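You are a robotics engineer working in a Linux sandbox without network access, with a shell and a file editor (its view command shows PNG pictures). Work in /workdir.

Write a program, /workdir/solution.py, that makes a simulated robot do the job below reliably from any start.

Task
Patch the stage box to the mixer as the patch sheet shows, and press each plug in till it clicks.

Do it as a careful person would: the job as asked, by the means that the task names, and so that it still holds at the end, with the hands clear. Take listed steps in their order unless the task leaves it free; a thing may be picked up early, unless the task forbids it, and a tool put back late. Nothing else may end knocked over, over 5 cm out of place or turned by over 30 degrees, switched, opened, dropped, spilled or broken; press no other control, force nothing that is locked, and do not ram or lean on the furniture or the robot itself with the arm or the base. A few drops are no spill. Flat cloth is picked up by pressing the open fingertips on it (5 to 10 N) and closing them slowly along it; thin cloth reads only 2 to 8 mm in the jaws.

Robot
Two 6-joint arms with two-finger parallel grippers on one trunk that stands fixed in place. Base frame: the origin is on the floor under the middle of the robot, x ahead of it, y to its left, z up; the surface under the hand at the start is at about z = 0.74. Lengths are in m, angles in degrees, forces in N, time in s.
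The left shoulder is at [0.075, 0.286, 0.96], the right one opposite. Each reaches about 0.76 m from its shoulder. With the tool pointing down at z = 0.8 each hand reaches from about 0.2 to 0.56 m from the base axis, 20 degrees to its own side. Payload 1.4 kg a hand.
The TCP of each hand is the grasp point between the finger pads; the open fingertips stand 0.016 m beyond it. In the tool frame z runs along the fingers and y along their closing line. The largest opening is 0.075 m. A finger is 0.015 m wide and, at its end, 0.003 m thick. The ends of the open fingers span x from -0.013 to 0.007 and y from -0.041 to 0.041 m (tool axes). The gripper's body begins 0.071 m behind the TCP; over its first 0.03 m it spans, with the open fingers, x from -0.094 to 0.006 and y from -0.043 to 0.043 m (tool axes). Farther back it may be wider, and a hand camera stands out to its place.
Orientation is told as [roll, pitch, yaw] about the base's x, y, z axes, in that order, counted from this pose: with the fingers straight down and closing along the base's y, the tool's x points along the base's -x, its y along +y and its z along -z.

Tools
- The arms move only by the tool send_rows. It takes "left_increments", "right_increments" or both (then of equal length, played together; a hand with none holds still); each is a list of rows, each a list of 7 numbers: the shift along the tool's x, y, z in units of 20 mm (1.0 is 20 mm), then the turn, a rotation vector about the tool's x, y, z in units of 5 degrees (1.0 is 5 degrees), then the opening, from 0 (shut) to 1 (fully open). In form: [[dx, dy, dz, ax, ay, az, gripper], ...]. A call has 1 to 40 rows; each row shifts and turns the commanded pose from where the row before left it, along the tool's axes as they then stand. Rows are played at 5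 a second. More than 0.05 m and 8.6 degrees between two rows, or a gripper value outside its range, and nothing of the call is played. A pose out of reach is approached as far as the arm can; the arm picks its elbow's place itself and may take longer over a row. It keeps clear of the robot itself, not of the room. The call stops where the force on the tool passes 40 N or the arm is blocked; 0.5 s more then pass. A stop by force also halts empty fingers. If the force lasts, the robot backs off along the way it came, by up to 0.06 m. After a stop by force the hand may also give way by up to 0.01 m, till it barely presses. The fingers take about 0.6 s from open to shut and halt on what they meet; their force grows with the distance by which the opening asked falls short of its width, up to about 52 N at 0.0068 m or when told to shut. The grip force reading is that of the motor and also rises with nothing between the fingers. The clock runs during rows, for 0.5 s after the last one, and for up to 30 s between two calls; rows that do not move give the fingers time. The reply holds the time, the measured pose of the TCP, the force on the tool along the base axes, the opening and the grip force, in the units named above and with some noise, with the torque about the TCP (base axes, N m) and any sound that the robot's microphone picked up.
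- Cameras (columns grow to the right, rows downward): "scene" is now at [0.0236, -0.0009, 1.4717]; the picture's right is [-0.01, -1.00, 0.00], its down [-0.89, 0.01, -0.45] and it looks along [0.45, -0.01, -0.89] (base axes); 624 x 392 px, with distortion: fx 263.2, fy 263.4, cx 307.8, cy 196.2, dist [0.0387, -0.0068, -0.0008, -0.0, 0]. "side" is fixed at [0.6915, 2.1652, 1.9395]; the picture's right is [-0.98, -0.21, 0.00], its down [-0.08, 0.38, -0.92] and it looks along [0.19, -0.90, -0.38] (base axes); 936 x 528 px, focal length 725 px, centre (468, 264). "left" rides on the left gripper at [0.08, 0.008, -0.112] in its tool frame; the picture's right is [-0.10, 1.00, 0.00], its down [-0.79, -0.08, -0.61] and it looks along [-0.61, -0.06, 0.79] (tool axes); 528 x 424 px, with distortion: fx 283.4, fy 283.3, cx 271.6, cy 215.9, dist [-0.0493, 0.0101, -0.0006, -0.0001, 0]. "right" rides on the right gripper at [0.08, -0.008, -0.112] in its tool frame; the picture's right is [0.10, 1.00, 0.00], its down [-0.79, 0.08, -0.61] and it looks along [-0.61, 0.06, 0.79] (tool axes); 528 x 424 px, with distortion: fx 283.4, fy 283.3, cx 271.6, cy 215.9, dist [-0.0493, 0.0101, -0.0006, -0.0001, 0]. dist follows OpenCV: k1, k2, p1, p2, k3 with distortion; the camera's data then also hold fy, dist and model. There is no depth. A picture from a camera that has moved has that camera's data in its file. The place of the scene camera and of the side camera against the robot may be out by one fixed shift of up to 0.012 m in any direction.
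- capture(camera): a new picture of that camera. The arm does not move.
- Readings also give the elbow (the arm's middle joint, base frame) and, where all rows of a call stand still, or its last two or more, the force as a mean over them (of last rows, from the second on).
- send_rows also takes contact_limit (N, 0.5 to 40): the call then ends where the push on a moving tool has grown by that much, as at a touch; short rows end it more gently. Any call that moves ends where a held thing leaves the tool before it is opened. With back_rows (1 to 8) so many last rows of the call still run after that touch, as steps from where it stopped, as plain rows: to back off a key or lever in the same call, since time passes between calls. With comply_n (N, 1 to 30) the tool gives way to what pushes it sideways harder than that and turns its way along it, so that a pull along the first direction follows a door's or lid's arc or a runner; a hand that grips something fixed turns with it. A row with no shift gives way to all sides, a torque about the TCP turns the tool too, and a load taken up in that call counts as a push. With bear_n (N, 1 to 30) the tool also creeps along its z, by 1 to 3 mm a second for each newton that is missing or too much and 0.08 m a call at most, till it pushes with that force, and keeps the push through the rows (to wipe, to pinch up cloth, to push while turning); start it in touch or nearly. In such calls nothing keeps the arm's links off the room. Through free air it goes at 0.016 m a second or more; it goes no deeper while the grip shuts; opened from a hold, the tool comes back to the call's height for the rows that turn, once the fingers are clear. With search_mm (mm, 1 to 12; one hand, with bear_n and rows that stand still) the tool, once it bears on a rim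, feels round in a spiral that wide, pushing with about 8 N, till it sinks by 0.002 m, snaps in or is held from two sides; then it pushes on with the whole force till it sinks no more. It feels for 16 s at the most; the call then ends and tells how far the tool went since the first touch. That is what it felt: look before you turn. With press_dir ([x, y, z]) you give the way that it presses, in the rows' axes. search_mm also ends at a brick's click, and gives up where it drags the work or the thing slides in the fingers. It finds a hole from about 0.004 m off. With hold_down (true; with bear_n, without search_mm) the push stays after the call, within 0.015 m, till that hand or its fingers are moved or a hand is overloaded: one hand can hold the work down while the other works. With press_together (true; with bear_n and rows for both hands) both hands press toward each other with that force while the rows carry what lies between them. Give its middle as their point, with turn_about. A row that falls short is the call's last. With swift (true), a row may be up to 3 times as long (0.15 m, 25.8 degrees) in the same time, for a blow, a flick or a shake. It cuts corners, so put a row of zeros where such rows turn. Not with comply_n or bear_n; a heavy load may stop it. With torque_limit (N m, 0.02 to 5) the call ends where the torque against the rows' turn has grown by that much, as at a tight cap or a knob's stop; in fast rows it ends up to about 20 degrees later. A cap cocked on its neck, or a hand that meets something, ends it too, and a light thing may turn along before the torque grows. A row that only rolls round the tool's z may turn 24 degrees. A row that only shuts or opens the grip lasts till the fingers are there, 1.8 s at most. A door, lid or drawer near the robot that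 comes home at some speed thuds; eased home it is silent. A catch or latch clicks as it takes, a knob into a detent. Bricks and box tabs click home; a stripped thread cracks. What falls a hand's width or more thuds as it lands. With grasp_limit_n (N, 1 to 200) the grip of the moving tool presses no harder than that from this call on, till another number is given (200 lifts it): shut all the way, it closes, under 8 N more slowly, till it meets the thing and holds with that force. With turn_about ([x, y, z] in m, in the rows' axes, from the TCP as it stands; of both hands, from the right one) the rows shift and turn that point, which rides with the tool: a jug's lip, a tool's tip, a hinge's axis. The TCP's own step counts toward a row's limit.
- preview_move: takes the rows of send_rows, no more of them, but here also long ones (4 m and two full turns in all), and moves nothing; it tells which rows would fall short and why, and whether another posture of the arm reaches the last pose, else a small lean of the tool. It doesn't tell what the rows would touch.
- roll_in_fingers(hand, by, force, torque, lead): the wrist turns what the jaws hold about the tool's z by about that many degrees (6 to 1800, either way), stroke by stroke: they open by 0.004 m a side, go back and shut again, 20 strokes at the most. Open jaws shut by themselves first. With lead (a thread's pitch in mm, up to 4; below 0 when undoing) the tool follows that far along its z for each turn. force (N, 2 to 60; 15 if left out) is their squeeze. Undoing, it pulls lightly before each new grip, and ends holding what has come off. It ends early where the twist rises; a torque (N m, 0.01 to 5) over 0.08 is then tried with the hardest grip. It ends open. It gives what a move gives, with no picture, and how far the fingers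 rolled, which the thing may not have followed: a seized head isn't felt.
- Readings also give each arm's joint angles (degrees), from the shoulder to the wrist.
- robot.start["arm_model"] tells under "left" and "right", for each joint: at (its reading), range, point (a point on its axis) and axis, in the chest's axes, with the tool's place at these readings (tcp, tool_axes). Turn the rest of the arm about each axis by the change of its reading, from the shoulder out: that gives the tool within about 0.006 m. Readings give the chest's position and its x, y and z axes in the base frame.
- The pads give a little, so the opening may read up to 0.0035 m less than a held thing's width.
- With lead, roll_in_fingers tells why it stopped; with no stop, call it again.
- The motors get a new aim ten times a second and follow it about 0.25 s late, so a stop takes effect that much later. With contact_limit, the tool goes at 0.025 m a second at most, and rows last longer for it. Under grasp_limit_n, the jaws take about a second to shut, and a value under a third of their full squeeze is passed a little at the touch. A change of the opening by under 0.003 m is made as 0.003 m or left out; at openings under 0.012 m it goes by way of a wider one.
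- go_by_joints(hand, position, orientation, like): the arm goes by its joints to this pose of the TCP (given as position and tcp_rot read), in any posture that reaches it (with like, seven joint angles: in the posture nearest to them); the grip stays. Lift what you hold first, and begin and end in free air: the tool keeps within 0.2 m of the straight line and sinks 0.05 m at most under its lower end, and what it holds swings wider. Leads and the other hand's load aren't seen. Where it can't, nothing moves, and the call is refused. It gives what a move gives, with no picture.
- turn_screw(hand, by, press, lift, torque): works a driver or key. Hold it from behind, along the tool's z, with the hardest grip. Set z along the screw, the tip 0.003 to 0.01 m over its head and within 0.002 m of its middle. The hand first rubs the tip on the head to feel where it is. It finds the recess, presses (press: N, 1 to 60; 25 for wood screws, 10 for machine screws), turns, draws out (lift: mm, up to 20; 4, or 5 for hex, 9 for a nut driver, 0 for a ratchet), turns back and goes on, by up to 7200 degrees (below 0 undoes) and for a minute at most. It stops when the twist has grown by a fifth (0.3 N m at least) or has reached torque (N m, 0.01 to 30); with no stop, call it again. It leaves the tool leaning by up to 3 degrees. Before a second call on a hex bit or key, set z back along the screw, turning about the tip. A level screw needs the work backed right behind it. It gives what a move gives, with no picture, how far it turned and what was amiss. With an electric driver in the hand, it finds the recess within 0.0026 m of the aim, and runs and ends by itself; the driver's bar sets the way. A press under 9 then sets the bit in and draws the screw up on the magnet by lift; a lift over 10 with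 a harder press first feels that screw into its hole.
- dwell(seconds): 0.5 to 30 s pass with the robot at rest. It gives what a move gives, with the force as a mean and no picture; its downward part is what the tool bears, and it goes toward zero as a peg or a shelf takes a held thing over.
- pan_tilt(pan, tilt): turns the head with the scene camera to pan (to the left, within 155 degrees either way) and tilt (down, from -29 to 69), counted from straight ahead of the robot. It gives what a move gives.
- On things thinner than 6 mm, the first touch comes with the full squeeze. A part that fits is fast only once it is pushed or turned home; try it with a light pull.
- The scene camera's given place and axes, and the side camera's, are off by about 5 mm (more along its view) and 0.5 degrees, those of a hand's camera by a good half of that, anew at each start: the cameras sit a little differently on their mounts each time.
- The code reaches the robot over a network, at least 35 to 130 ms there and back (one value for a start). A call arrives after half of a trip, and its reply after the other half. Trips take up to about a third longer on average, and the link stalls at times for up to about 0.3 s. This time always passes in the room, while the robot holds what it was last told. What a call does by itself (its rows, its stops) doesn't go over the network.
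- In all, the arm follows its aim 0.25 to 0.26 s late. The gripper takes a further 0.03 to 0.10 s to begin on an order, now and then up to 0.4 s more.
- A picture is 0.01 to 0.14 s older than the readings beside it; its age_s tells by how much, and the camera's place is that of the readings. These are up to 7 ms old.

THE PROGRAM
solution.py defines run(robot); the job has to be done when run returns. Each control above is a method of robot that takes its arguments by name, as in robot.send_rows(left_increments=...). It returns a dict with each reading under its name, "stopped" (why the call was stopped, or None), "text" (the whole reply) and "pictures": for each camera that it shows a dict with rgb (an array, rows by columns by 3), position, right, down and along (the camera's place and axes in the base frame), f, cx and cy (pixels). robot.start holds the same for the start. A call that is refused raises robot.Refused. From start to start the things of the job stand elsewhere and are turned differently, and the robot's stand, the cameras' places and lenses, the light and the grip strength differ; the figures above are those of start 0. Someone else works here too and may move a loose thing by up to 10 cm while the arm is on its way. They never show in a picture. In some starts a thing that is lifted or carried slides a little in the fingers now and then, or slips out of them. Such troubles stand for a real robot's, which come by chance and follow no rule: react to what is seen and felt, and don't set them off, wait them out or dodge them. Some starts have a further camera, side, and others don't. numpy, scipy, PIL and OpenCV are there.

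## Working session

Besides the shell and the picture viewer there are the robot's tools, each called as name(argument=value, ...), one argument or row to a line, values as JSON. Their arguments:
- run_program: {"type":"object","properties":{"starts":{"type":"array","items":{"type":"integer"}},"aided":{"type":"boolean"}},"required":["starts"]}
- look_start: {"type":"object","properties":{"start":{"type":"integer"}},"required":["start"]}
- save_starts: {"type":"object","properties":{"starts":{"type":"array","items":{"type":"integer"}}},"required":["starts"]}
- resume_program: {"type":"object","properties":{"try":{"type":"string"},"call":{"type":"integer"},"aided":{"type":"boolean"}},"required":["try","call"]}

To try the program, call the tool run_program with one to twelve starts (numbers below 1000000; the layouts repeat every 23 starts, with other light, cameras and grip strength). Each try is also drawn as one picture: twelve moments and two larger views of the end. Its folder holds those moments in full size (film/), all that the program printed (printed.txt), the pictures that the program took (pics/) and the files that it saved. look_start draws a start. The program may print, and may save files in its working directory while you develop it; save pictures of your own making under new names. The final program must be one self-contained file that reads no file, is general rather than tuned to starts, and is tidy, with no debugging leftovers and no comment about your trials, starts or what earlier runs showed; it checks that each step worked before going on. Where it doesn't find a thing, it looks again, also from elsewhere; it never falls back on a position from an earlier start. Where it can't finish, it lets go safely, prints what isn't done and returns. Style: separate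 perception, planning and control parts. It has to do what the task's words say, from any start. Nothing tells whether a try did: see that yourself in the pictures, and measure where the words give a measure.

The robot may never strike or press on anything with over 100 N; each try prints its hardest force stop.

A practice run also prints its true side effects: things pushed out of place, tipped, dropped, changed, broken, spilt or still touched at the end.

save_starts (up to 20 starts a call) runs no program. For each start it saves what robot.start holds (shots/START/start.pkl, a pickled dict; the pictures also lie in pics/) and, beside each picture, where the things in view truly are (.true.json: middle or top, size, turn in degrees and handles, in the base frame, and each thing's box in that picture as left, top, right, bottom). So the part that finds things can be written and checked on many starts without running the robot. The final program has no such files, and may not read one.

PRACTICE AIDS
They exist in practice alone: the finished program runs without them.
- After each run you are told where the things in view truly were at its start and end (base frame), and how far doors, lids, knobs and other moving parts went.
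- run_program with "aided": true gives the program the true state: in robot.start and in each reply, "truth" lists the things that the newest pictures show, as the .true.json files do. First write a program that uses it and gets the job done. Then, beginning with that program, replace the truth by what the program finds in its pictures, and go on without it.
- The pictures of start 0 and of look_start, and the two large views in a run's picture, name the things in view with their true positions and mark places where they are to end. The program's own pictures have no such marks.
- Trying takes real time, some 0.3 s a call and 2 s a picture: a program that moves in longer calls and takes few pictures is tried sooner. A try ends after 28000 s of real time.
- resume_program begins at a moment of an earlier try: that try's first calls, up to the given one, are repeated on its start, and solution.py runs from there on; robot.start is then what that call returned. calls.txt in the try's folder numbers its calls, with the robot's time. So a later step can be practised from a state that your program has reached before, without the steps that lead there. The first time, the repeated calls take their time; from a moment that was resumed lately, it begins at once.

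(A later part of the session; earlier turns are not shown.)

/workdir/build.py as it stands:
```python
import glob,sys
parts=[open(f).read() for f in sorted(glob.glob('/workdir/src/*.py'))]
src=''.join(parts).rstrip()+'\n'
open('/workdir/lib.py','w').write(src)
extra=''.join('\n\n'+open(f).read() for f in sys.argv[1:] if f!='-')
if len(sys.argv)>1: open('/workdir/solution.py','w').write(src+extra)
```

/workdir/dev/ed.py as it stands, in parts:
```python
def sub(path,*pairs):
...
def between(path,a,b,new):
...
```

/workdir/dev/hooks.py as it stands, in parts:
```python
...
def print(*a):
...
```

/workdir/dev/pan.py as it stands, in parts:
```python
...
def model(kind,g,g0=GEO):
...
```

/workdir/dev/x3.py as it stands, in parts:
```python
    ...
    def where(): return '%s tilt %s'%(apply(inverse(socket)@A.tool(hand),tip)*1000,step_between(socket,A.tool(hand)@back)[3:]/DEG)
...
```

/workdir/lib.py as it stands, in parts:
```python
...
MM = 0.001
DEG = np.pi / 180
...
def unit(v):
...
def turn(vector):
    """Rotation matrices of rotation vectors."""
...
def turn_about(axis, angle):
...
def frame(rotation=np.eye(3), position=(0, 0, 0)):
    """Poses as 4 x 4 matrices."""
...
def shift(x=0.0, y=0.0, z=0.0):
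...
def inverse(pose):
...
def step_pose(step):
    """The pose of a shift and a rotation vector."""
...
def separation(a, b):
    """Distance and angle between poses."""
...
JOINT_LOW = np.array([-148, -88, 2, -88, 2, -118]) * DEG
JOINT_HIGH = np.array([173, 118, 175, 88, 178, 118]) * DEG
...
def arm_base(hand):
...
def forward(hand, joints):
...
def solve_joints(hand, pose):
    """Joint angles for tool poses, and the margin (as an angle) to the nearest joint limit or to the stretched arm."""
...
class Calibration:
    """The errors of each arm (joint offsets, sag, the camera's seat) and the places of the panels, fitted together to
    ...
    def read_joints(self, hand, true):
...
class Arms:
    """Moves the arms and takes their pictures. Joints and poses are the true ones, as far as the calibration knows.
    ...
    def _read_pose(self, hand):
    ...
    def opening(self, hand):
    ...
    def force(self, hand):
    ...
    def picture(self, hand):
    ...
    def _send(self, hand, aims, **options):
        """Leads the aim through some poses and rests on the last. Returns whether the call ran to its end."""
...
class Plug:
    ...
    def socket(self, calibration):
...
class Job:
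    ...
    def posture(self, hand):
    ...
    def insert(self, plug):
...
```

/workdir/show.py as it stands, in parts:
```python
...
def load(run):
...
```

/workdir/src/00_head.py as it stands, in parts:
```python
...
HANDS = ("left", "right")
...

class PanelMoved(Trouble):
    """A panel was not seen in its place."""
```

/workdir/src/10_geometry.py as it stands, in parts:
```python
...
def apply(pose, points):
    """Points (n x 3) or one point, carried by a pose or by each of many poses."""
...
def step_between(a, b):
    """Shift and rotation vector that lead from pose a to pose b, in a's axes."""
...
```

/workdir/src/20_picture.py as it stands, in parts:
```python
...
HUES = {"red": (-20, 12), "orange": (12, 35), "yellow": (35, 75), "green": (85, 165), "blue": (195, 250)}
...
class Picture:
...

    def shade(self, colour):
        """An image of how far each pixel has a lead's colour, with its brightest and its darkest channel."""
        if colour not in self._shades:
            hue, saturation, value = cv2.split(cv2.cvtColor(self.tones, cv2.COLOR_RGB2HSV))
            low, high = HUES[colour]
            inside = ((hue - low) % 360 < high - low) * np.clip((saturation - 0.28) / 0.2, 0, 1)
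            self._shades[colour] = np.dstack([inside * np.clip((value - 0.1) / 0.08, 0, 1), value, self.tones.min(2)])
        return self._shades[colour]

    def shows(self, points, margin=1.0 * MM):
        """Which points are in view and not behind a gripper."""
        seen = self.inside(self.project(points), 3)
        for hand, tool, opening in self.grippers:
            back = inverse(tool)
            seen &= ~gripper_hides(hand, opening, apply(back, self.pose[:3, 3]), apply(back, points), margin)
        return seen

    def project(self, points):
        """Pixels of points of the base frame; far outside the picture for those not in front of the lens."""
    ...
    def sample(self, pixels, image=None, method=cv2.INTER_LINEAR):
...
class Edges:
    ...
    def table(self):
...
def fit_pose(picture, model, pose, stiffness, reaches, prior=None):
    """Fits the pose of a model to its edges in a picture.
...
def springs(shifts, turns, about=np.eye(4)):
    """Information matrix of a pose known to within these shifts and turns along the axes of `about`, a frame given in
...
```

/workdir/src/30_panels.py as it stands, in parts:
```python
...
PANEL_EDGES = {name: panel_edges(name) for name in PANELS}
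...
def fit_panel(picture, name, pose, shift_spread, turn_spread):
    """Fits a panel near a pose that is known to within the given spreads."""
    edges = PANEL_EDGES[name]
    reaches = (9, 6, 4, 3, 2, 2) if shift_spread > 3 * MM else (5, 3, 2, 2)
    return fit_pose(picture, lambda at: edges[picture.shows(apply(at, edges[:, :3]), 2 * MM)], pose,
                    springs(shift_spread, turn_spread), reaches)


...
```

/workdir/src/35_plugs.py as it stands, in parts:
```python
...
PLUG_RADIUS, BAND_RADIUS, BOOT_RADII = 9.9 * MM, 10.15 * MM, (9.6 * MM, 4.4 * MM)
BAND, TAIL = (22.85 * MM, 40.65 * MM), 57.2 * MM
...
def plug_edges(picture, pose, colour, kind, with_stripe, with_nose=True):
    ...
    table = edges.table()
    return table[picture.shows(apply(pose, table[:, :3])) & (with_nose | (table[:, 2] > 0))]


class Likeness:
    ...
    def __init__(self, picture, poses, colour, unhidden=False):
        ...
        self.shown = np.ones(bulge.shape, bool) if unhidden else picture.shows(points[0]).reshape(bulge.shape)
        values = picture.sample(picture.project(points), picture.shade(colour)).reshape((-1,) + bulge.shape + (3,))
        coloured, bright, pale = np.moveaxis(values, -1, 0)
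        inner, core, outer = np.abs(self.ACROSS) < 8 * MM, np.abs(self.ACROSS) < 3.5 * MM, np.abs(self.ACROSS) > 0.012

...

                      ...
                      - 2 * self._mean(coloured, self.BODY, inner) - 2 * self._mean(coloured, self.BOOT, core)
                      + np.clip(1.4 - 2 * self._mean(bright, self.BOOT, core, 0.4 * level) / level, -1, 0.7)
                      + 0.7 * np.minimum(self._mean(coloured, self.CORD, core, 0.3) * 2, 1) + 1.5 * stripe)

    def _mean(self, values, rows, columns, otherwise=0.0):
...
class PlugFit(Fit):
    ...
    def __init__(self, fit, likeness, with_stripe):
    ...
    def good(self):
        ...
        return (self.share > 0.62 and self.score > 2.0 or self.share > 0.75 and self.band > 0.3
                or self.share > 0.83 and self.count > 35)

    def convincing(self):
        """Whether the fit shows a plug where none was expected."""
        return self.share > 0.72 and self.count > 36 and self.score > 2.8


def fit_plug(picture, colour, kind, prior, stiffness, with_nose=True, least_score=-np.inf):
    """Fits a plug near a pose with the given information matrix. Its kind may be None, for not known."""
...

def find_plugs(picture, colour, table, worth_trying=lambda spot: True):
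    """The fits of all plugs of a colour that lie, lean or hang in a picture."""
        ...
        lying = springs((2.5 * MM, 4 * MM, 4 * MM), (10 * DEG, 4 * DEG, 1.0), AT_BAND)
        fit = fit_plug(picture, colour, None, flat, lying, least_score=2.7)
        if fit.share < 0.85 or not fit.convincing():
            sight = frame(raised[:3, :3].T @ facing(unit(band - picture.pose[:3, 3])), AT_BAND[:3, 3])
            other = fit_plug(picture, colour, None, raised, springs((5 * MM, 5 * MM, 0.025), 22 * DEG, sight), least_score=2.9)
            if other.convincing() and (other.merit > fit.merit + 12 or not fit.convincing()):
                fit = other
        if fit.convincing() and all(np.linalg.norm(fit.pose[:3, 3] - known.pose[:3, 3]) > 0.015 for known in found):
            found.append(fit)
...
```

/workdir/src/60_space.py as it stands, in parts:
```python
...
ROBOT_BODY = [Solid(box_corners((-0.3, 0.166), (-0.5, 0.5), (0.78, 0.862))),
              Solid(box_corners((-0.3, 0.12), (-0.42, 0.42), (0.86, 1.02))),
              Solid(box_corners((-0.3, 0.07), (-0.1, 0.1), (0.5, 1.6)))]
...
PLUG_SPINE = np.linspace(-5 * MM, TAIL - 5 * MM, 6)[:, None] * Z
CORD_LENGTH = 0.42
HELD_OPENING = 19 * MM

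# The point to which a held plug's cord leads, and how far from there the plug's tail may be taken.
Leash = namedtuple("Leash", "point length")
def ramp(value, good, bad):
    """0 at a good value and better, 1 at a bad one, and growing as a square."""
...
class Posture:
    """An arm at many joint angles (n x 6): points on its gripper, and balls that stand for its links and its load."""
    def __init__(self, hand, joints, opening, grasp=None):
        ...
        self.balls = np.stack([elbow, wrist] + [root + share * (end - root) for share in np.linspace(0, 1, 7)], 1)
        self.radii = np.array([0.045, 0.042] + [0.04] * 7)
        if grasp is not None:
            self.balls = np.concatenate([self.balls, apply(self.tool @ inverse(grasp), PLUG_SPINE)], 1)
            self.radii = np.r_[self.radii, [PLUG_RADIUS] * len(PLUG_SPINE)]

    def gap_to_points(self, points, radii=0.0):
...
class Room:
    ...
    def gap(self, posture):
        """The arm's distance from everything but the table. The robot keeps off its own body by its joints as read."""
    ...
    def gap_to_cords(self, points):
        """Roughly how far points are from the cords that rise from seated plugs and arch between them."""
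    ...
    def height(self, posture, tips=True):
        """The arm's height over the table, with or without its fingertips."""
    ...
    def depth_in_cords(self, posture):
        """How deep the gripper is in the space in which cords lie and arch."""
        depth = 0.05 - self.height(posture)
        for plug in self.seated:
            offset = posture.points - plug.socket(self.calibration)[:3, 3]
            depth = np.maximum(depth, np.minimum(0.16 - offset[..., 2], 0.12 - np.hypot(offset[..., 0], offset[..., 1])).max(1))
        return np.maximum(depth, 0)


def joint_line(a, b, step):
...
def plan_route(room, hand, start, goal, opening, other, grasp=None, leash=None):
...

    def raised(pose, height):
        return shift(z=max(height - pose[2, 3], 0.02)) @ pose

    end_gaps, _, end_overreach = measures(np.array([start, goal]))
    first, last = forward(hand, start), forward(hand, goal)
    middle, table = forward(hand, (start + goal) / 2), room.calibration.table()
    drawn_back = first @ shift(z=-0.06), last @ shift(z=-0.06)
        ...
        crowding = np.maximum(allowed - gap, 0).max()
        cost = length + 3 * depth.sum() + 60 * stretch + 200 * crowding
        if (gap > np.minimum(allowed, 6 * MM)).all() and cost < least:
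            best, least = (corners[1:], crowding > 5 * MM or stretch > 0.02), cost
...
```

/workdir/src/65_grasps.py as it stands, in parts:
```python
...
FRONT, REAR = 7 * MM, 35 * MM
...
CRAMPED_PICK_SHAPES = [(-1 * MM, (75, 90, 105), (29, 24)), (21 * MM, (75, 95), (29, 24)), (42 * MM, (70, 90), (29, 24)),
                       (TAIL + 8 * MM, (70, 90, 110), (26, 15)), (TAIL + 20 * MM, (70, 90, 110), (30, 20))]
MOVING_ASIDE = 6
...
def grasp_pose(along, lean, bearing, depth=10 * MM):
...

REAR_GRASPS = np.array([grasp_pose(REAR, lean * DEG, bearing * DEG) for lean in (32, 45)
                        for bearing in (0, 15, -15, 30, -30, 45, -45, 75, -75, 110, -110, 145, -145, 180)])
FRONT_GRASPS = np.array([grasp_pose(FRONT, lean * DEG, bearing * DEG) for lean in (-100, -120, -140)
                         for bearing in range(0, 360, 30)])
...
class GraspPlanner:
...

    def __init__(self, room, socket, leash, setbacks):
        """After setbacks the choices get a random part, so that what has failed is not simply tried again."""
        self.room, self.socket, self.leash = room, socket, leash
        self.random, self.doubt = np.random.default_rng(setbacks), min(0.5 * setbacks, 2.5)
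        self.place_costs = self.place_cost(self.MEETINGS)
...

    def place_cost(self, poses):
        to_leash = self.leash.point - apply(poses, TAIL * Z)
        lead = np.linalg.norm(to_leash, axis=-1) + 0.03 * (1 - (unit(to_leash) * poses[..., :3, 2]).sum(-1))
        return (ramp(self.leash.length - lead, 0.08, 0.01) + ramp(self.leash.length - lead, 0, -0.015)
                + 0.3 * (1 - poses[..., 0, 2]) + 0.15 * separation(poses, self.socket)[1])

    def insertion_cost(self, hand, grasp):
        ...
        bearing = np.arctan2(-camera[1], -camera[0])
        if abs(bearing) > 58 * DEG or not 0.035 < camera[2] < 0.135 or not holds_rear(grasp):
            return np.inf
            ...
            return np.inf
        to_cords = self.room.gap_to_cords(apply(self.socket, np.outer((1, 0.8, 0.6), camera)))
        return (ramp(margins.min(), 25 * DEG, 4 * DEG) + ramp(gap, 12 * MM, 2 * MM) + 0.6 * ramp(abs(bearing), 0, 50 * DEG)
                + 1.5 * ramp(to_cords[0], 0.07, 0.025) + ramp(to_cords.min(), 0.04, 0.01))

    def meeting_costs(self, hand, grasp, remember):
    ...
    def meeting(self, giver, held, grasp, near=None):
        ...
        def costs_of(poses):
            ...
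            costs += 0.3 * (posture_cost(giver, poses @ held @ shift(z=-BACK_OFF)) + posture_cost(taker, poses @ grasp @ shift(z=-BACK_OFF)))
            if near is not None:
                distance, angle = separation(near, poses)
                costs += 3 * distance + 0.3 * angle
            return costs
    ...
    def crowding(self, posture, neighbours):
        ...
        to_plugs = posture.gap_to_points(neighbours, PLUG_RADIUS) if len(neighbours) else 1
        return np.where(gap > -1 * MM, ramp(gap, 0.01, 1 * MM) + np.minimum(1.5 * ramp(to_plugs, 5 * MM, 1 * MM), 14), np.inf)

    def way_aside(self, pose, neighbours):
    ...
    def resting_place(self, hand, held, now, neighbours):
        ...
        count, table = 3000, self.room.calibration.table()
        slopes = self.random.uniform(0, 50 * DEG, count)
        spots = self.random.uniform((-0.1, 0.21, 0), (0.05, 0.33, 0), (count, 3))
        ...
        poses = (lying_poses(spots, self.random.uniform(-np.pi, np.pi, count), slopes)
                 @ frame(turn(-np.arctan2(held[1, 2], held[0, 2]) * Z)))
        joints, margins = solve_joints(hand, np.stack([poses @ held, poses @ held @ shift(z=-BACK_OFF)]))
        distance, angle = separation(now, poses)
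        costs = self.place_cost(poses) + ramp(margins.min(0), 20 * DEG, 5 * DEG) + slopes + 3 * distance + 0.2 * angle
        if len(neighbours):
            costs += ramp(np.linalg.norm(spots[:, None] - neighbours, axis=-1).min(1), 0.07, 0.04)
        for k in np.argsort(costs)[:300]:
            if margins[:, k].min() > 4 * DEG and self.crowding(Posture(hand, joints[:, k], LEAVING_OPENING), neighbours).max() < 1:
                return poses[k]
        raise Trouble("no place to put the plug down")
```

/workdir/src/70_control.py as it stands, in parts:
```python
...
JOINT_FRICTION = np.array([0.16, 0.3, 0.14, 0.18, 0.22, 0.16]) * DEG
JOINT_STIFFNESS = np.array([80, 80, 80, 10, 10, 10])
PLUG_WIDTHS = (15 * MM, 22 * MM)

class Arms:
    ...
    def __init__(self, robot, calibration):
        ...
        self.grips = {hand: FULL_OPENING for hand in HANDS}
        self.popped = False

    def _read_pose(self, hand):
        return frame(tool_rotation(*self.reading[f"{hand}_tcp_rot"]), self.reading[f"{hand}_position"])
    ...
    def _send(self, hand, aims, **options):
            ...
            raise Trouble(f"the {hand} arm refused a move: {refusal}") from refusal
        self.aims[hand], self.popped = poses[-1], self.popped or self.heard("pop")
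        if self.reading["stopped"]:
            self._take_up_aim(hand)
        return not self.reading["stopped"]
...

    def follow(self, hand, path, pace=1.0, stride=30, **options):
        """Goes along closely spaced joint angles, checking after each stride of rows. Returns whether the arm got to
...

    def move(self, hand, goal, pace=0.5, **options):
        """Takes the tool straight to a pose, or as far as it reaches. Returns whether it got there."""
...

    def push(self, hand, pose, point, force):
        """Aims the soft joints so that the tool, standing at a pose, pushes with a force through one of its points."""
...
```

resume_program(
  try="020_start27",
  call=47,
)

```text
start 27: the program ran to its end; ended at 136 s after 10 calls; force stops 0; side effects: patch green lead female is still touched; picture: runs/021_start27/film.png
truly, at the start (base frame, m): red lead middle [0.432, -0.423, 0.744]; red female plug middle [0.288, -0.404, 0.75], turned 87.0 degrees; red male plug middle [0.289, -0.454, 0.75], turned -66.0 degrees; blue lead middle [0.536, 0.057, 0.744]; blue female plug middle [0.42, 0.142, 0.75], turned -174.0 degrees; blue male plug middle [0.394, 0.099, 0.75], turned 134.0 degrees; yellow lead middle [0.505, 0.336, 0.744]; yellow female plug middle [0.364, 0.371, 0.75], turned 68.0 degrees; yellow male plug middle [0.359, 0.321, 0.75], turned -86.0 degrees; green lead middle [0.468, -0.29, 0.744]; green female plug middle [0.323, -0.294, 0.75], turned -39.0 degrees; green male plug middle [0.332, -0.343, 0.75], turned -122.0 degrees; orange lead middle [0.463, 0.208, 0.744]; orange female plug middle [0.319, 0.226, 0.75], turned 75.0 degrees; orange male plug middle [0.32, 0.176, 0.75], turned -79.0 degrees;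 six channel mixer middle [0.334, -0.112, 0.77], turned -92.0 degrees
truly, at the end (base frame, m): red lead middle [0.432, -0.423, 0.744]; red female plug middle [0.288, -0.404, 0.75], turned 87.0 degrees; red male plug middle [0.289, -0.454, 0.75], turned -66.0 degrees; blue lead middle [0.536, 0.057, 0.744]; blue female plug middle [0.42, 0.142, 0.75], turned -174.0 degrees; blue male plug middle [0.394, 0.099, 0.75], turned 134.0 degrees; yellow lead middle [0.505, 0.336, 0.744]; yellow female plug middle [0.364, 0.371, 0.75], turned 68.0 degrees; yellow male plug middle [0.359, 0.321, 0.75], turned -86.0 degrees; green lead middle [0.417, -0.359, 0.803]; green female plug middle [0.261, -0.386, 0.869], turned 112.0 degrees; green male plug middle [0.309, -0.369, 0.75], turned 71.0 degrees; orange lead middle [0.463, 0.208, 0.744]; orange female plug middle [0.319, 0.226, 0.75], turned 75.0 degrees; orange male plug middle [0.32, 0.176, 0.75], turned -79.0 degrees; six channel mixer middle [0.334, -0.112, 0.77], turned -92.0 degrees
[ -8. -12.  13.] [  2. -12.   9.] [ 2.8  1.  -1.6] 0.0184  
[-16. -25.  16.] [  5. -21.  14.] [ 5.7  1.2 -0.8] 0.0184  
[-23. -37.  19.] [  5. -32.  19.] [ 5.8  2.8 -0.9] 0.0184  
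[-31. -50.  22.] [  1. -45.  21.] [ 5.4  2.8 -2.3] 0.0184  
[-39. -62.  26.] [-10. -59.  23.] [ 6.   2.7 -2.1] 0.0184  
[-47. -75.  29.] [-21. -71.  25.] [ 3.7  3.9 -0.7] 0.0184  
[-54. -87.  32.] [-19. -81.  30.] [ 8.4  4.1 -2.4] 0.0184  
[ -62. -100.   35.] [ -55. -100.   31.] [ 2.7 -2.2 -1.8] 0.0184  
[ -62. -100.  125.] [-64. -96. 119.] [-0.1  2.1 -3.2] 0.0184
```

```bash
cd /workdir && for s in 31 32 33; do ./seq.sh 020_start$s 1500 | cut -c1-330; done; python3 multi.py 020/26:229,240,352,174 020/29:76 020/24:205 -r -s 0.9 -c 3
```

```text
gF@117[L40 p19] P H H I t snap 
gM@238[L112 p37] P H H I t snap 
bF@345[L182 p55] P H H I t snap 
bM@453[L255 p73] P H I t snap 
oF@606[L326 p93] P H I t snap 
oM@677[L392 p107] P H I t x {p122 L462 mixer is not where} I t x {p129 L506 mixer is not where} I t x {p136 L550 mixer is not where} DOWN P H H I t x {p157 L635 mixer is not where} I t x {p164 L682 mixer is not where} H H I t t snap 
rF@1184[L765 p184] P H I t snap 
rM@1286[L830 p198] P H I t x {p213 L902 mixer is not where} I t snap 
yF@1441[L950 p222] P H I t snap x pop x x {p237 L1020 stage box is not where} I t {p239 L1029 stage box is not where} I t snap 
INSPECT 
yM@1591[L1086 p248] P x H x {p252 L1107 left arm was held up} H x {p252 L1112 left arm was held up} H x {p252 L1117 left arm was held up} DOWN P H x {p254 L1133 left arm was held up} H x {p254 L1138 left arm was held up} H x {p254 L1143 left arm was held up} DOWN P H x {p261 L1162 left arm was held up} H x {p261 L1167 left arm w

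gF@121[L38 p19] P H H I t snap 
gM@223[L109 p37] P H I t snap 
bF@308[L168 p51] P H I t t w t {p77 L293 stage box is not where} I t snap 
bM@450[L335 p84] P {p85 L343 is no longer where} P H H I t snap 
rF@600[L414 p104] P H I t snap 
rM@690[L481 p119] P H x {p123 L501 right arm was held up} H x {p123 L506 right arm was held up} H x {p123 L511 right arm was held up} DOWN x {p123 L515 right arm was held up} H I t x t snap 
oF@843[L609 p141] P H I t snap 
oM@926[L677 p156] P H I t snap 
yF@1028[L741 p171] P H I t x x x x x {p184 L801 stage box is not where} I t x x x x x {p194 L863 stage box is not where} I t x x x x x {p201 L913 stage box is not where} DOWN x {p201 L917 right arm was held up} I t {p206 L945 stage box is not where} H {p208 L952 left hand does not see} H H I t t w x x t {p240 L1110 stage box is 
yM@1448[L1113 p241] P H H H I t snap 
yF@1612[L1203 p267] P {p271 L1220 is not in left hand} P ASIDE P DOWN P H H I t x {p301 L1327 stage box is not where} I t x {p309 L1373 stage box is not where} I t x x x {p317 L1420 stage box is not where} DOWN P {p319 L1431 is no longer where} P DOWN P H H I t x {p346 L1526 stage box is not where} I t x x {p354 L1573 stage box 
INSPECT {p364 L1636 is not in stage box socket C} {p364 L1637 !! SEATED 261MB 9 pics 364 calls}

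bF@84[L35 p15] P H I t snap 
bM@176[L97 p29] P H I t snap 
gF@305[L174 p47] P H H I t snap 
gM@420[L246 p65] P H I t x t x {p81 L322 left hand did not get to its pla} I t x t x {p90 L378 left hand did not get to its pla} I t x t x {p99 L433 left hand did not get to its pla} DOWN P H I t MOVED {p110 L471 mixer is not where} I t snap 
oF@733[L509 p117] P H I x {p124 L537 right arm was held up} I t snap 
oM@823[L575 p131] P H {p137 L596 right hand missed} H I t snap 
rF@948[L644 p148] P H I t t snap 
rM@1072[L756 p170] P MOVED H I t MOVED {p187 L797 mixer is not where} DOWN P {p200 L824 is nowhere to be seen} P x {p201 L834 left arm was held up} P x {p202 L844 left arm was held up} P x {p204 L855 left hand did not get to its pla} P H H H I x {p236 L921 right arm was held up} I x {p236 L925 right arm was held up} I x {p236 L9
```

View /workdir/v/a.png

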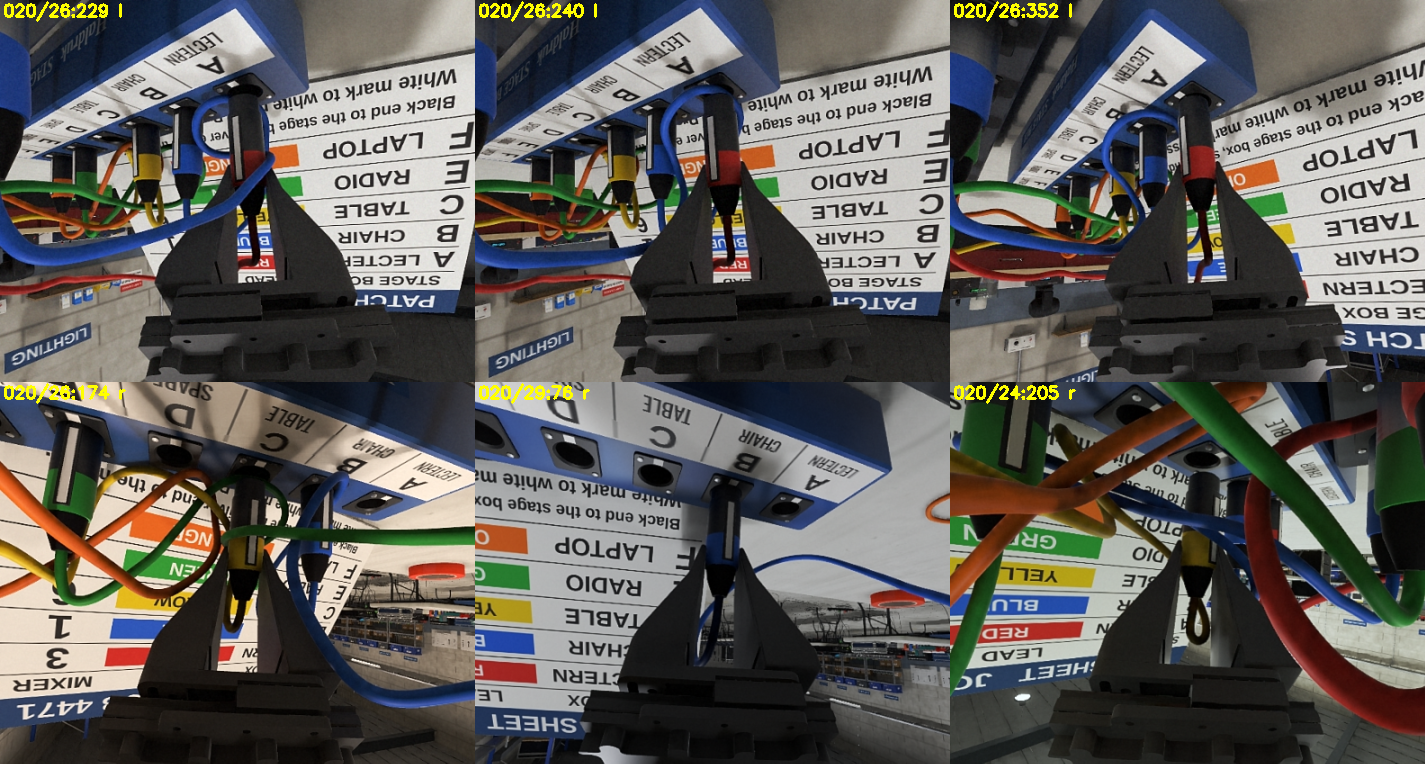

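```bash
cd /workdir && cat > dev/pull.py <<'EOF'
def run(robot):
    np.set_printoptions(precision=1,suppress=True)
    A=Arms(robot,Calibration());h='right';A.grips[h]=0
    p0=A._read_pose(h)
    def tell(d): print(d,((A._read_pose(h)-p0)[:3,3]*1000).round(1),A.force(h),A.opening(h),A.reading['clock'],A.reading['stopped'] or '')
    def go(d):
        A._send(h,[frame(position=d)@p0]);tell((np.array(d)*1000).round())
    def sync():
        r=A.reading;A.aims[h]=A._read_pose(h)
        try: A.reading=robot.go_by_joints(hand=h,position=r[h+'_position'],orientation=r[h+'_tcp_rot'],like=r[h+'_joint angles']);tell('sync')
        except Exception as e: print(repr(e)[:300],list(r)[:12])
    go([0,0,0.04]);sync();go([0.01,0,0.01]);go([0.02,0,0.02]);sync();go([0.01,0,0.01])
EOF
python3 build.py dev/pull.py
```

```text
(no output)
```

resume_program(
  try="020_start27",
  call=47,
)

```text
start 27: the program ran to its end; ended at 132 s after 6 calls; force stops 0; side effects: patch green lead female is still touched; picture: runs/022_start27/film.png
truly, at the start (base frame, m): red lead middle [0.432, -0.423, 0.744]; red female plug middle [0.288, -0.404, 0.75], turned 87.0 degrees; red male plug middle [0.289, -0.454, 0.75], turned -66.0 degrees; blue lead middle [0.536, 0.057, 0.744]; blue female plug middle [0.42, 0.142, 0.75], turned -174.0 degrees; blue male plug middle [0.394, 0.099, 0.75], turned 134.0 degrees; yellow lead middle [0.505, 0.336, 0.744]; yellow female plug middle [0.364, 0.371, 0.75], turned 68.0 degrees; yellow male plug middle [0.359, 0.321, 0.75], turned -86.0 degrees; green lead middle [0.468, -0.29, 0.744]; green female plug middle [0.323, -0.294, 0.75], turned -39.0 degrees; green male plug middle [0.332, -0.343, 0.75], turned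 -122.0 degrees; orange lead middle [0.463, 0.208, 0.744]; orange female plug middle [0.319, 0.226, 0.75], turned 75.0 degrees; orange male plug middle [0.32, 0.176, 0.75], turned -79.0 degrees; six channel mixer middle [0.334, -0.112, 0.77], turned -92.0 degrees
truly, at the end (base frame, m): red lead middle [0.432, -0.423, 0.744]; red female plug middle [0.288, -0.404, 0.75], turned 87.0 degrees; red male plug middle [0.289, -0.454, 0.75], turned -66.0 degrees; blue lead middle [0.536, 0.057, 0.744]; blue female plug middle [0.42, 0.142, 0.75], turned -174.0 degrees; blue male plug middle [0.394, 0.099, 0.75], turned 134.0 degrees; yellow lead middle [0.505, 0.336, 0.744]; yellow female plug middle [0.364, 0.371, 0.75], turned 68.0 degrees; yellow male plug middle [0.359, 0.321, 0.75], turned -86.0 degrees; green lead middle [0.468, -0.29, 0.744]; green female plug middle [0.326, -0.294, 0.758], turned -172.0 degrees; green male plug middle [0.332, -0.343, 0.75], turned -122.0 degrees; orange lead middle [0.463, 0.208, 0.744]; orange female plug middle [0.319, 0.226, 0.75], turned 75.0 degrees; orange male plug middle [0.32, 0.176, 0.75], turned -79.0 degrees; six channel mixer middle [0.334, -0.112, 0.77], turned -92.0 degrees
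[ 0.  0. 40.] [ 6.5 -1.1 34.5] [ 0.7  0.5 -3. ] 0.0184 127.3 
sync [ 8.4 -1.1 34.1] [ 0.3 -0.2 -0.2] 0.0184 128.1 
[10.  0. 10.] [ 2.9 -0.1  8.5] [-1.6 -0.3  0. ] 0.0184 129.2 
[20.  0. 20.] [10.6 -0.9 17.4] [-4.4  0.4 -1.3] 0.0184 130.3 
sync [ 5.8 -0.8 16.9] [-1.6  0.6  0.5] 0.0184 131.2 
[10.  0. 10.] [ 3.1 -0.1  8.7] [ 0.8 -1.1 -2.7] 0.0184 132.2
```

```bash
cd /workdir && cp -r src src_020 && cat dev/ed.py && cat src/10_geometry.py | grep -n "^def \|^[A-Z_]* =" && python3 - <<'EOF'
import sys;sys.path.insert(0,'dev')
from ed import *
between('src/20_picture.py','    def shade(self, colour):','    def shows(self','''    def shade(self, colour):
        """An image of how far each pixel has a lead's colour, with its brightness, its darkest channel, and whether it
        is on a cord of another colour. Blue cords are not told there, as the stage box is blue too."""
        if colour not in self._shades:
            hue, saturation, value = cv2.split(cv2.cvtColor(self.tones, cv2.COLOR_RGB2HSV))
            vivid = np.clip((saturation - 0.28) / 0.2, 0, 1) * np.clip((value - 0.1) / 0.08, 0, 1)
            low, high = HUES[colour]
            foreign = (vivid > 0.7) & ((hue - low + 6) % 360 > high - low + 12) & ((hue + 20) % 360 < 185)
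            foreign = cv2.dilate(cv2.erode(foreign.astype(np.float32), np.ones((3, 3))), np.ones((7, 7)))
            self._shades[colour] = np.dstack([vivid * ((hue - low) % 360 < high - low), value, self.tones.min(2), foreign])
        return self._shades[colour]

    def under_cords(self, points, own_colour="blue"):
        return self.sample(self.project(points), self.shade(own_colour))[..., 3] > 0.5

''')
sub('src/30_panels.py',('''    edges = PANEL_EDGES[name]
    reaches = (9, 6, 4, 3, 2, 2) if shift_spread > 3 * MM else (5, 3, 2, 2)
    return fit_pose(picture, lambda at: edges[picture.shows(apply(at, edges[:, :3]), 2 * MM)], pose,
                    springs(shift_spread, turn_spread), reaches)
''','''    def model(at):
        edges = PANEL_EDGES[name]
        points, on_knob = apply(at, edges[:, :3]), edges[:, 2] > 5 * MM
        return edges[picture.shows(points, 2 * MM) & (on_knob | ~picture.under_cords(points))]

    reaches = (9, 6, 4, 3, 2, 2) if shift_spread > 3 * MM else (5, 3, 2, 2)
    return fit_pose(picture, model, pose, springs(shift_spread, turn_spread), reaches)
'''))
sub('src/35_plugs.py',('''    return table[picture.shows(apply(pose, table[:, :3])) & (with_nose | (table[:, 2] > 0))]
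''','''    points = apply(pose, table[:, :3])
    return table[picture.shows(points) & ~picture.under_cords(points, colour) & (with_nose | (table[:, 2] > 0))]
'''),('bulge.shape + (3,))','bulge.shape + (4,))'),('coloured, bright, pale = np','coloured, bright, pale, covered = np'),
('self._mean(bright, self.BOOT, core, 0.4 * level)','self._mean(bright * (1 - 0.7 * covered), self.BOOT, core, 0.4 * level)'),
('''                or self.share > 0.83 and self.count > 35)''','''                or self.share > 0.83 and self.count > 35 or self.share > 0.88 and self.count > 19)'''))
EOF
python3 build.py; cat >> t46.py <<'EOF'
L,pic,d=load('020_start25')
for f in L['fits']:
    if f[0]=='plug' and f[1] in (35,36,38,40,41) and f[7] is not None:
        p=pic(f[1]);p.pose=f[2];fp(p,f[3],f[4],f[7],f[8])
L,pic,d=load('020_start24')
for f in L['fits']:
    if f[0]=='panel' and f[1] in (160,161,162,163,167,171,204,205,206,209,227):
        p=pic(f[1]);p.pose=f[2];g=fit_panel(p,f[3],L['panels'][f[3]],3.5*MM,0.7*DEG);print(f[1],'%.2f %.0f'%(g.share,g.count),step_between(L['panels'][f[3]],g.pose)[:3]*1000)
EOF
python3 t46.py;  grep -E "pic(16[0-3]|167|171|20[4569]|227) stage" runs/020_start24/log.txt | cut -c1-80
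```

```text
def sub(path,*pairs):
    s=open(path).read()
    for a,b in pairs:
        assert s.count(a)==1,(path,a,s.count(a))
        s=s.replace(a,b)
    open(path,'w').write(s)
def between(path,a,b,new):
    s=open(path).read();i=s.index(a);j=s.index(b,i) if b else len(s)
    open(path,'w').write(s[:i]+new+s[j:])
5:def unit(v):
9:def turn(vector):
15:def turn_about(axis, angle):
19:def frame(rotation=np.eye(3), position=(0, 0, 0)):
27:def shift(x=0.0, y=0.0, z=0.0):
31:def inverse(pose):
36:def apply(pose, points):
44:def step_pose(step):
50:def step_between(a, b):
57:def separation(a, b):
63:def straight_path(a, b, count):
70:def facing(direction):
76:def tool_rotation(roll=0.0, pitch=0.0, yaw=0.0):
81:JOINT_LOW = np.array([-148, -88, 2, -88, 2, -118]) * DEG
82:JOINT_HIGH = np.array([173, 118, 175, 88, 178, 118]) * DEG
84:TCP_FROM_WRIST = np.array([0.044, 0, 0.166])
87:def arm_base(hand):
91:def arm_links(hand, joints):
108:def forward(hand, joints):
112:def solve_joints(hand, pose):
34 [((281, 141), 2.5)]
   fit s0.00 n0/0 sc2.5 band0.75 [397.99  33.43 749.34] [-0. -1.  0.]
   fit s0.74 n43/58 sc2.6 band0.59 [357.7   12.26 756.97] [ 0.93 -0.34  0.13]
35 [((280, 152), 2.5)]
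   fit s0.00 n0/0 sc2.6 band0.80 [407.27  33.69 749.42] [-0.26 -0.97  0.  ]
   fit s0.76 n43/56 sc2.4 band0.56 [361.01  10.88 749.18] [ 0.92 -0.28  0.27]
[[[24, 33, 59], [19, 29, 57], [6, 21, 52], [14, 33, 71], [11, 26, 57]], [[21, 22, 23], [19, 22, 27], [9, 19, 40], [12, 26, 53], [11, 21, 41]], [[24, 25, 26], [24, 24, 28], [9, 10, 12], [9, 10, 13], [9, 10, 11]], [[27, 29, 31], [27, 28, 31], [8, 9, 11], [8, 9, 12], [10, 9, 11]]]
[[0.15 0.15 0.16]
 [0.14 0.16 0.21]
 [0.07 0.15 0.3 ]
 [0.09 0.18 0.37]
 [0.08 0.15 0.3 ]]
   fit s0.88 n30/33 sc3.3 band0.91 [311.6  158.15 747.57] [ 0.99 -0.14  0.02]
   fit s0.94 n32/34 sc3.5 band0.88 [307.95 159.57 750.1 ] [ 0.99 -0.15  0.02]
   fit s0.86 n27/32 sc3.6 band0.91 [309.91 159.13 748.34] [ 0.99 -0.15  0.02]
   fit s0.90 n31/34 sc3.3 band0.88 [308.72 160.21 751.36] [ 0.99 -0.15  0.01]
   fit s0.93 n30/32 sc3.4 band0.89 [308.73 160.28 751.85] [ 0.99 -0.17 -0.03]
160 0.81 93 [ 0.99 -2.13  0.95]
161 0.51 74 [ 0.66 -1.63  1.03]
162 0.47 71 [ 0.75 -2.16  1.  ]
162 0.47 71 [ 0.75 -2.16  1.  ]
204 0.88 99 [-1.63  1.85  1.53]
205 0.80 59 [-0.57  0.88  0.86]
  pic160 stage box share 0.59 n99/168 [ 1.5 -2.   0.2  0.1 -0.1 -0.4]
  pic161 stage box share 0.46 n79/171 [ 1.2 -1.6  0.2  0.2 -0.1 -0.3]
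  pic162 stage box share 0.43 n82/188 [ 1.3 -2.1  0.2  0.1 -0.1 -0.3]
  pic162 stage box share 0.11 n23/216 [ 9.   0.1 -5.4 -0.5 -2.5 -0.3]
  pic204 stage box share 0.70 n105/150 [-1.2  1.9  0.9 -0.1  0.5 -0. ]
  pic205 stage box share 0.45 n72/160 [-0.1  0.9  0.2  0.1 -0.2  0. ]
```

```bash
cd /workdir && python3 - <<'EOF'
import sys;sys.path.insert(0,'dev')
from ed import *
sub('src/35_plugs.py',('''    def convincing(self):
        """Whether the fit shows a plug where none was expected."""
        return self.share > 0.72 and self.count > 36 and self.score > 2.8
''','''    def convincing(self, least_score):
        """Whether the fit shows a plug where none was expected."""
        return self.share > 0.72 and self.count > 36 and self.score > least_score
'''),('def find_plugs(picture, colour, table, worth_trying=lambda spot: True):','def find_plugs(picture, colour, table, worth_trying, least_score):'),
('''lying, least_score=2.7)
        if fit.share < 0.85 or not fit.convincing():''','''lying, least_score=least_score - 0.1)
        if fit.share < 0.85 or not fit.convincing(least_score):'''),
('''            other = fit_plug(picture, colour, None, raised, springs((5 * MM, 5 * MM, 0.025), 22 * DEG, sight), least_score=2.9)
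            if other.convincing() and (other.merit > fit.merit + 12 or not fit.convincing()):''',
'''            anywhere = springs((5 * MM, 5 * MM, 0.025), 22 * DEG, sight)
            other = fit_plug(picture, colour, None, raised, anywhere, least_score=least_score + 0.1)
            if other.convincing(least_score) and (other.merit > fit.merit + 12 or not fit.convincing(least_score)):'''),
('if fit.convincing() and all(','if fit.convincing(least_score) and all('))

sub('src/00_head.py',('''class PanelMoved(Trouble):
    """A panel was not seen in its place."""
''','''class PanelMoved(Trouble):
    """A panel was not seen in its place."""


class HeldUp(Trouble):
    """Something held an arm back on its way."""
'''))

sub('src/60_space.py',('''HELD_OPENING = 19 * MM
''','''HELD_OPENING = 19 * MM
JOINT_STIFFNESS = np.array([80, 80, 80, 10, 10, 10])
'''),
('''        self.radii = np.array([0.045, 0.042] + [0.04] * 7)
        if grasp is not None:
            self.balls = np.concatenate([self.balls, apply(self.tool @ inverse(grasp), PLUG_SPINE)], 1)
            self.radii = np.r_[self.radii, [PLUG_RADIUS] * len(PLUG_SPINE)]
''','''        self.radii = np.array([0.045, 0.042] + [0.04] * 7)
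        self.load = self.balls[:, :0] if grasp is None else apply(self.tool @ inverse(grasp), PLUG_SPINE)
        self.balls = np.concatenate([self.balls, self.load], 1)
        self.radii = np.r_[self.radii, [PLUG_RADIUS] * self.load.shape[1]]
'''),
('''        depth = 0.05 - self.height(posture)
        for plug in self.seated:
            offset = posture.points - plug.socket(self.calibration)[:3, 3]
            depth = np.maximum(depth, np.minimum(0.16 - offset[..., 2], 0.12 - np.hypot(offset[..., 0], offset[..., 1])).max(1))
        return np.maximum(depth, 0)
''','''        depth, points = 0.05 - self.height(posture), np.concatenate([posture.points, posture.load], 1)
        for plug in self.seated:
            offset = points - plug.socket(self.calibration)[:3, 3]
            depth = np.maximum(depth, np.minimum(0.145 - offset[..., 2], 0.14 - np.hypot(offset[..., 0], offset[..., 1])).max(1))
        return np.maximum(depth, 0)

    def pushing_aim(self, hand, pose, point, force):
        """The aim, in joints as read, at which the soft arm stands at a pose and pushes with a force through a point of
        its tool; and how far that aim keeps from the robot's body, into which the robot would not follow it."""
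        joints = self.calibration.read_joints(hand, solve_joints(hand, pose)[0])
        points = apply(forward(hand, joints + 1e-5 * np.eye(7, 6, -1)), point)
        aim = np.clip(joints + (points[1:] - points[0]) @ force / 1e-5 / JOINT_STIFFNESS, JOINT_LOW, JOINT_HIGH)
        gripper = Posture(hand, aim, HELD_OPENING).points
        return aim, min(solid.gap(gripper).min() for solid in ROBOT_BODY)
'''),
('''    def raised(pose, height):
        return shift(z=max(height - pose[2, 3], 0.02)) @ pose
''','''    def raised(pose, height):
        """The pose lifted to a height, and pointed outward as far as the arm needs to get there."""
        across = unit(np.cross(pose[:3, 3] - arm_base(hand), Z))
        poses = frame(turn_about(across, np.arange(0, 50, 8) * DEG) @ pose[:3, :3], pose[:3, 3] + max(height - pose[2, 3], 0.02) * Z)
        return poses[np.argmax(solve_joints(hand, poses)[1] > 5 * DEG)]
'''),
('''        cost = length + 3 * depth.sum() + 60 * stretch + 200 * crowding
''','''        sideways = np.linalg.norm(np.diff(np.vstack([first[:2, 3], tools[:, :2, 3]]), axis=0), axis=1)
        cost = length + depth @ (1.5 + 400 * sideways) + 60 * stretch + 200 * crowding
'''))

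sub('src/65_grasps.py',('''REAR_GRASPS = np.array([grasp_pose(REAR, lean * DEG, bearing * DEG) for lean in (32, 45)
                        for bearing in (0, 15, -15, 30, -30, 45, -45, 75, -75, 110, -110, 145, -145, 180)])
''','''REAR_BEARINGS = np.array([0, 15, -15, 30, -30, 45, -45, 75, -75, 110, -110, 145, -145, 180]) * DEG
REAR_GRASPS = np.array([grasp_pose(REAR, lean * DEG, bearing) for lean in (32, 45) for bearing in REAR_BEARINGS]
                       + [grasp_pose(REAR + 3 * MM, 19 * DEG, bearing) for bearing in REAR_BEARINGS[:7]])
'''),
('''    def __init__(self, room, socket, leash, setbacks):
        """After setbacks the choices get a random part, so that what has failed is not simply tried again."""
        self.room, self.socket, self.leash = room, socket, leash
''','''    def __init__(self, room, socket, leash, setbacks, failed_meetings):
        """After setbacks the choices get a random part, so that what has failed is not simply tried again."""
        self.room, self.socket, self.leash, self.failed_meetings = room, socket, leash, failed_meetings
'''),
('''    def place_cost(self, poses):
        to_leash = self.leash.point - apply(poses, TAIL * Z)
        lead = np.linalg.norm(to_leash, axis=-1) + 0.03 * (1 - (unit(to_leash) * poses[..., :3, 2]).sum(-1))
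        return (ramp(self.leash.length - lead, 0.08, 0.01) + ramp(self.leash.length - lead, 0, -0.015)
                + 0.3 * (1 - poses[..., 0, 2]) + 0.15 * separation(poses, self.socket)[1])
''','''    def hang(self, poses):
        """The way that the cord takes once it has left the plug."""
        to_leash = (self.leash.point - apply(poses, TAIL * Z)) / CORD_LENGTH
        return unit(2 * to_leash * np.linalg.norm(to_leash, axis=-1, keepdims=True) - Z)

    def leash_cost(self, poses):
        to_leash = self.leash.point - apply(poses, TAIL * Z)
        lead = np.linalg.norm(to_leash, axis=-1) + 0.03 * (1 - (unit(to_leash) * poses[..., :3, 2]).sum(-1))
        return ramp(self.leash.length - lead, 0.08, 0.01) + ramp(self.leash.length - lead, 0, -0.015) + 0.3 * (1 - poses[..., 0, 2])

    def place_cost(self, poses):
        """How ill a plug's poses suit a hand-over; a cord that doubles back along the plug gets between the fingers."""
        costs = (self.leash_cost(poses) + 0.15 * separation(poses, self.socket)[1]
                 + ramp((self.hang(poses) * poses[..., :3, 2]).sum(-1), -0.35, -0.75))
        for failed in self.failed_meetings:
            distance, angle = separation(failed, poses)
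            costs += np.exp(-(distance / 0.15) ** 2 - (angle / (40 * DEG)) ** 2)
        return costs
'''),
('''        to_cords = self.room.gap_to_cords(apply(self.socket, np.outer((1, 0.8, 0.6), camera)))
        return (ramp(margins.min(), 25 * DEG, 4 * DEG) + ramp(gap, 12 * MM, 2 * MM) + 0.6 * ramp(abs(bearing), 0, 50 * DEG)
                + 1.5 * ramp(to_cords[0], 0.07, 0.025) + ramp(to_cords.min(), 0.04, 0.01))
''','''        to_body = self.room.pushing_aim(hand, self.socket @ grasp, inverse(grasp)[:3, 3], -28 * Z)[1]
        to_cords = self.room.gap_to_cords(apply(self.socket, np.outer((1, 0.8, 0.6), camera)))
        return (ramp(margins.min(), 25 * DEG, 4 * DEG) + ramp(gap, 12 * MM, 2 * MM) + 0.6 * ramp(abs(bearing), 0, 50 * DEG)
                + 2 * ramp(to_body, 0.015, 0) + 1.5 * ramp(to_cords[0], 0.07, 0.025) + ramp(to_cords.min(), 0.04, 0.01)
                + 1.5 * ramp(camera[2], 0.125, 0.06) * np.clip((0.12 - to_cords.min()) / 0.05, 0, 1))
'''),
('not 0.035 < camera[2] < 0.135','not 0.035 < camera[2] < 0.145'),
('''            if near is not None:
                distance, angle = separation(near, poses)
''','''            costs += 0.7 * holds_rear(grasp) * ramp((self.hang(poses) * (poses @ grasp)[:, :3, 0]).sum(1), 0.1, 0.8)
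            if near is not None:
                distance, angle = separation(near, poses)
'''),
('''        return np.where(gap > -1 * MM, ramp(gap, 0.01, 1 * MM) + np.minimum(1.5 * ramp(to_plugs, 5 * MM, 1 * MM), 14), np.inf)
''','''        cost = ramp(gap, 0.01, 1 * MM) + ramp(gap, 0, -2 * MM) + np.minimum(1.5 * ramp(to_plugs, 5 * MM, 1 * MM), 14)
        return np.where(gap > -7 * MM, cost, np.inf)
'''),
('(TAIL + 8 * MM, (70, 90, 110), (26, 15)), (TAIL + 20 * MM, (70, 90, 110), (30, 20))]','(TAIL + 8 * MM, (70, 90, 110), (26, 15, 11)), (TAIL + 20 * MM, (70, 90, 110), (30, 20))]'),
('''                 @ frame(turn(-np.arctan2(held[1, 2], held[0, 2]) * Z)))''','''                 @ frame(turn_about(Z, self.random.normal(-np.arctan2(held[1, 2], held[0, 2]), 25 * DEG, count))))'''),
('costs = self.place_cost(poses) + ramp(margins.min(0), 20 * DEG, 5 * DEG)','costs = self.leash_cost(poses) + ramp(margins.min(0), 20 * DEG, 5 * DEG)'),
('''        for k in np.argsort(costs)[:300]:
            if margins[:, k].min() > 4 * DEG and self.crowding(Posture(hand, joints[:, k], LEAVING_OPENING), neighbours).max() < 1:
''','''        for k in [k for k in np.argsort(costs) if margins[:, k].min() > 4 * DEG][:600]:
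            if self.crowding(Posture(hand, joints[:, k], LEAVING_OPENING), neighbours).max() < 1:
'''),
('slopes = self.random.uniform(0, 50 * DEG, count)','slopes = self.random.uniform(0, 75 * DEG, count)'))

sub('src/70_control.py',('''JOINT_STIFFNESS = np.array([80, 80, 80, 10, 10, 10])
''',''),
('''        self.popped = False

''','''        self.lags = {hand: np.zeros(3) for hand in HANDS}
        self.clicked = self.popped = False

'''),
('''        self.aims[hand], self.popped = poses[-1], self.popped or self.heard("pop")
''','''        self.aims[hand], self.popped = poses[-1], self.popped or self.heard("pop")
        self.clicked = self.heard("snap", "click") or self.clicked and not self.heard("pop")
'''))
between('src/70_control.py','    def follow(self','    def move(self','''    def relax(self, hand):
        """Makes the pose at which the arm stands its aim, so that it no longer pulls or pushes."""
        with suppress(self.robot.Refused):
            self.reading = self.robot.go_by_joints(hand=hand, position=self.reading[f"{hand}_position"],
                                                   orientation=self.reading[f"{hand}_tcp_rot"],
                                                   like=self.reading[f"{hand}_joint angles"])
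        self._take_up_aim(hand)

    def follow(self, hand, path, pace=1.0, stride=30, leeway=15 * MM, **options):
        """Goes along closely spaced joint angles, checking after each stride of rows that hold a plug or run low.
        Returns whether the arm got to their end; where it is held back by more than the leeway, it gives way."""
        read = np.vstack([self._read_joints(hand), self.calibration.read_joints(hand, path)])
        distance, angle = separation(*(forward(hand, part) for part in (read[:-1], read[1:])))
        progress = np.r_[0, np.cumsum(np.maximum(distance / 0.032, angle / (6 * DEG)))] / pace
        marks = np.linspace(0, progress[-1], int(progress[-1]) + 2)
        read = np.stack([np.interp(marks, progress, column) for column in read.T], 1)
        made_up = np.zeros(3)
        while len(read) > 1:
            wary = self.holds_plug(hand) | (forward(hand, read[1:])[:, 2, 3] < self.calibration.table() + 0.2)
            rows = min(np.searchsorted(np.cumsum(wary), stride) + 1, 30)
            part, read, aims = read[:rows + 1], read[rows:], [self.aims[hand]]
            for before, joints in zip(part, part[1:]):
                self.leads[hand] = np.clip(self.leads[hand] + 3 * (joints - before), -JOINT_FRICTION, JOINT_FRICTION)
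                aims.append(forward(hand, joints + self.leads[hand]))
            if not self._send(hand, aims[1:], **options):
                return False
            goal, now = forward(hand, part[-1]), self._read_pose(hand)
            self.lags[hand] = made_up + (now - goal)[:3, 3]
            if np.linalg.norm(self.lags[hand]) > leeway:
                self._send(hand, aims[-2:-5:-1])
                self.relax(hand)
                return False
            self.aims[hand] = aims[-1] @ step_pose(0.35 * step_between(goal, now))
            made_up += 0.35 * (now - goal)[:3, 3]
        return True

    def travel(self, hand, corners):
        """Goes through joint angles; with a plug in the hand slowly, as its cord may catch."""
        corners = [self.joints(hand), *corners]
        path = np.vstack([joint_line(a, b, DEG) for a, b in zip(corners, corners[1:])])
        if not self.follow(hand, path, 0.7 if self.holds_plug(hand) else 1, 3, 18 * MM):
            raise HeldUp(f"the {hand} arm was held up on its way")

''')
between('src/70_control.py','    def push(self',None,'''    def push(self, hand, aim):
        """Leads the aim to joint angles, as read, that the arm is not expected to get to."""
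        self.leads[hand] = np.zeros(6)
        aims = forward(hand, joint_line(solve_joints(hand, self.aims[hand])[0], aim, 1.5 * DEG))
        self._send(hand, aims[::-1 - len(aims) // 30][::-1])
''')
EOF
```

```text
(no output)
```

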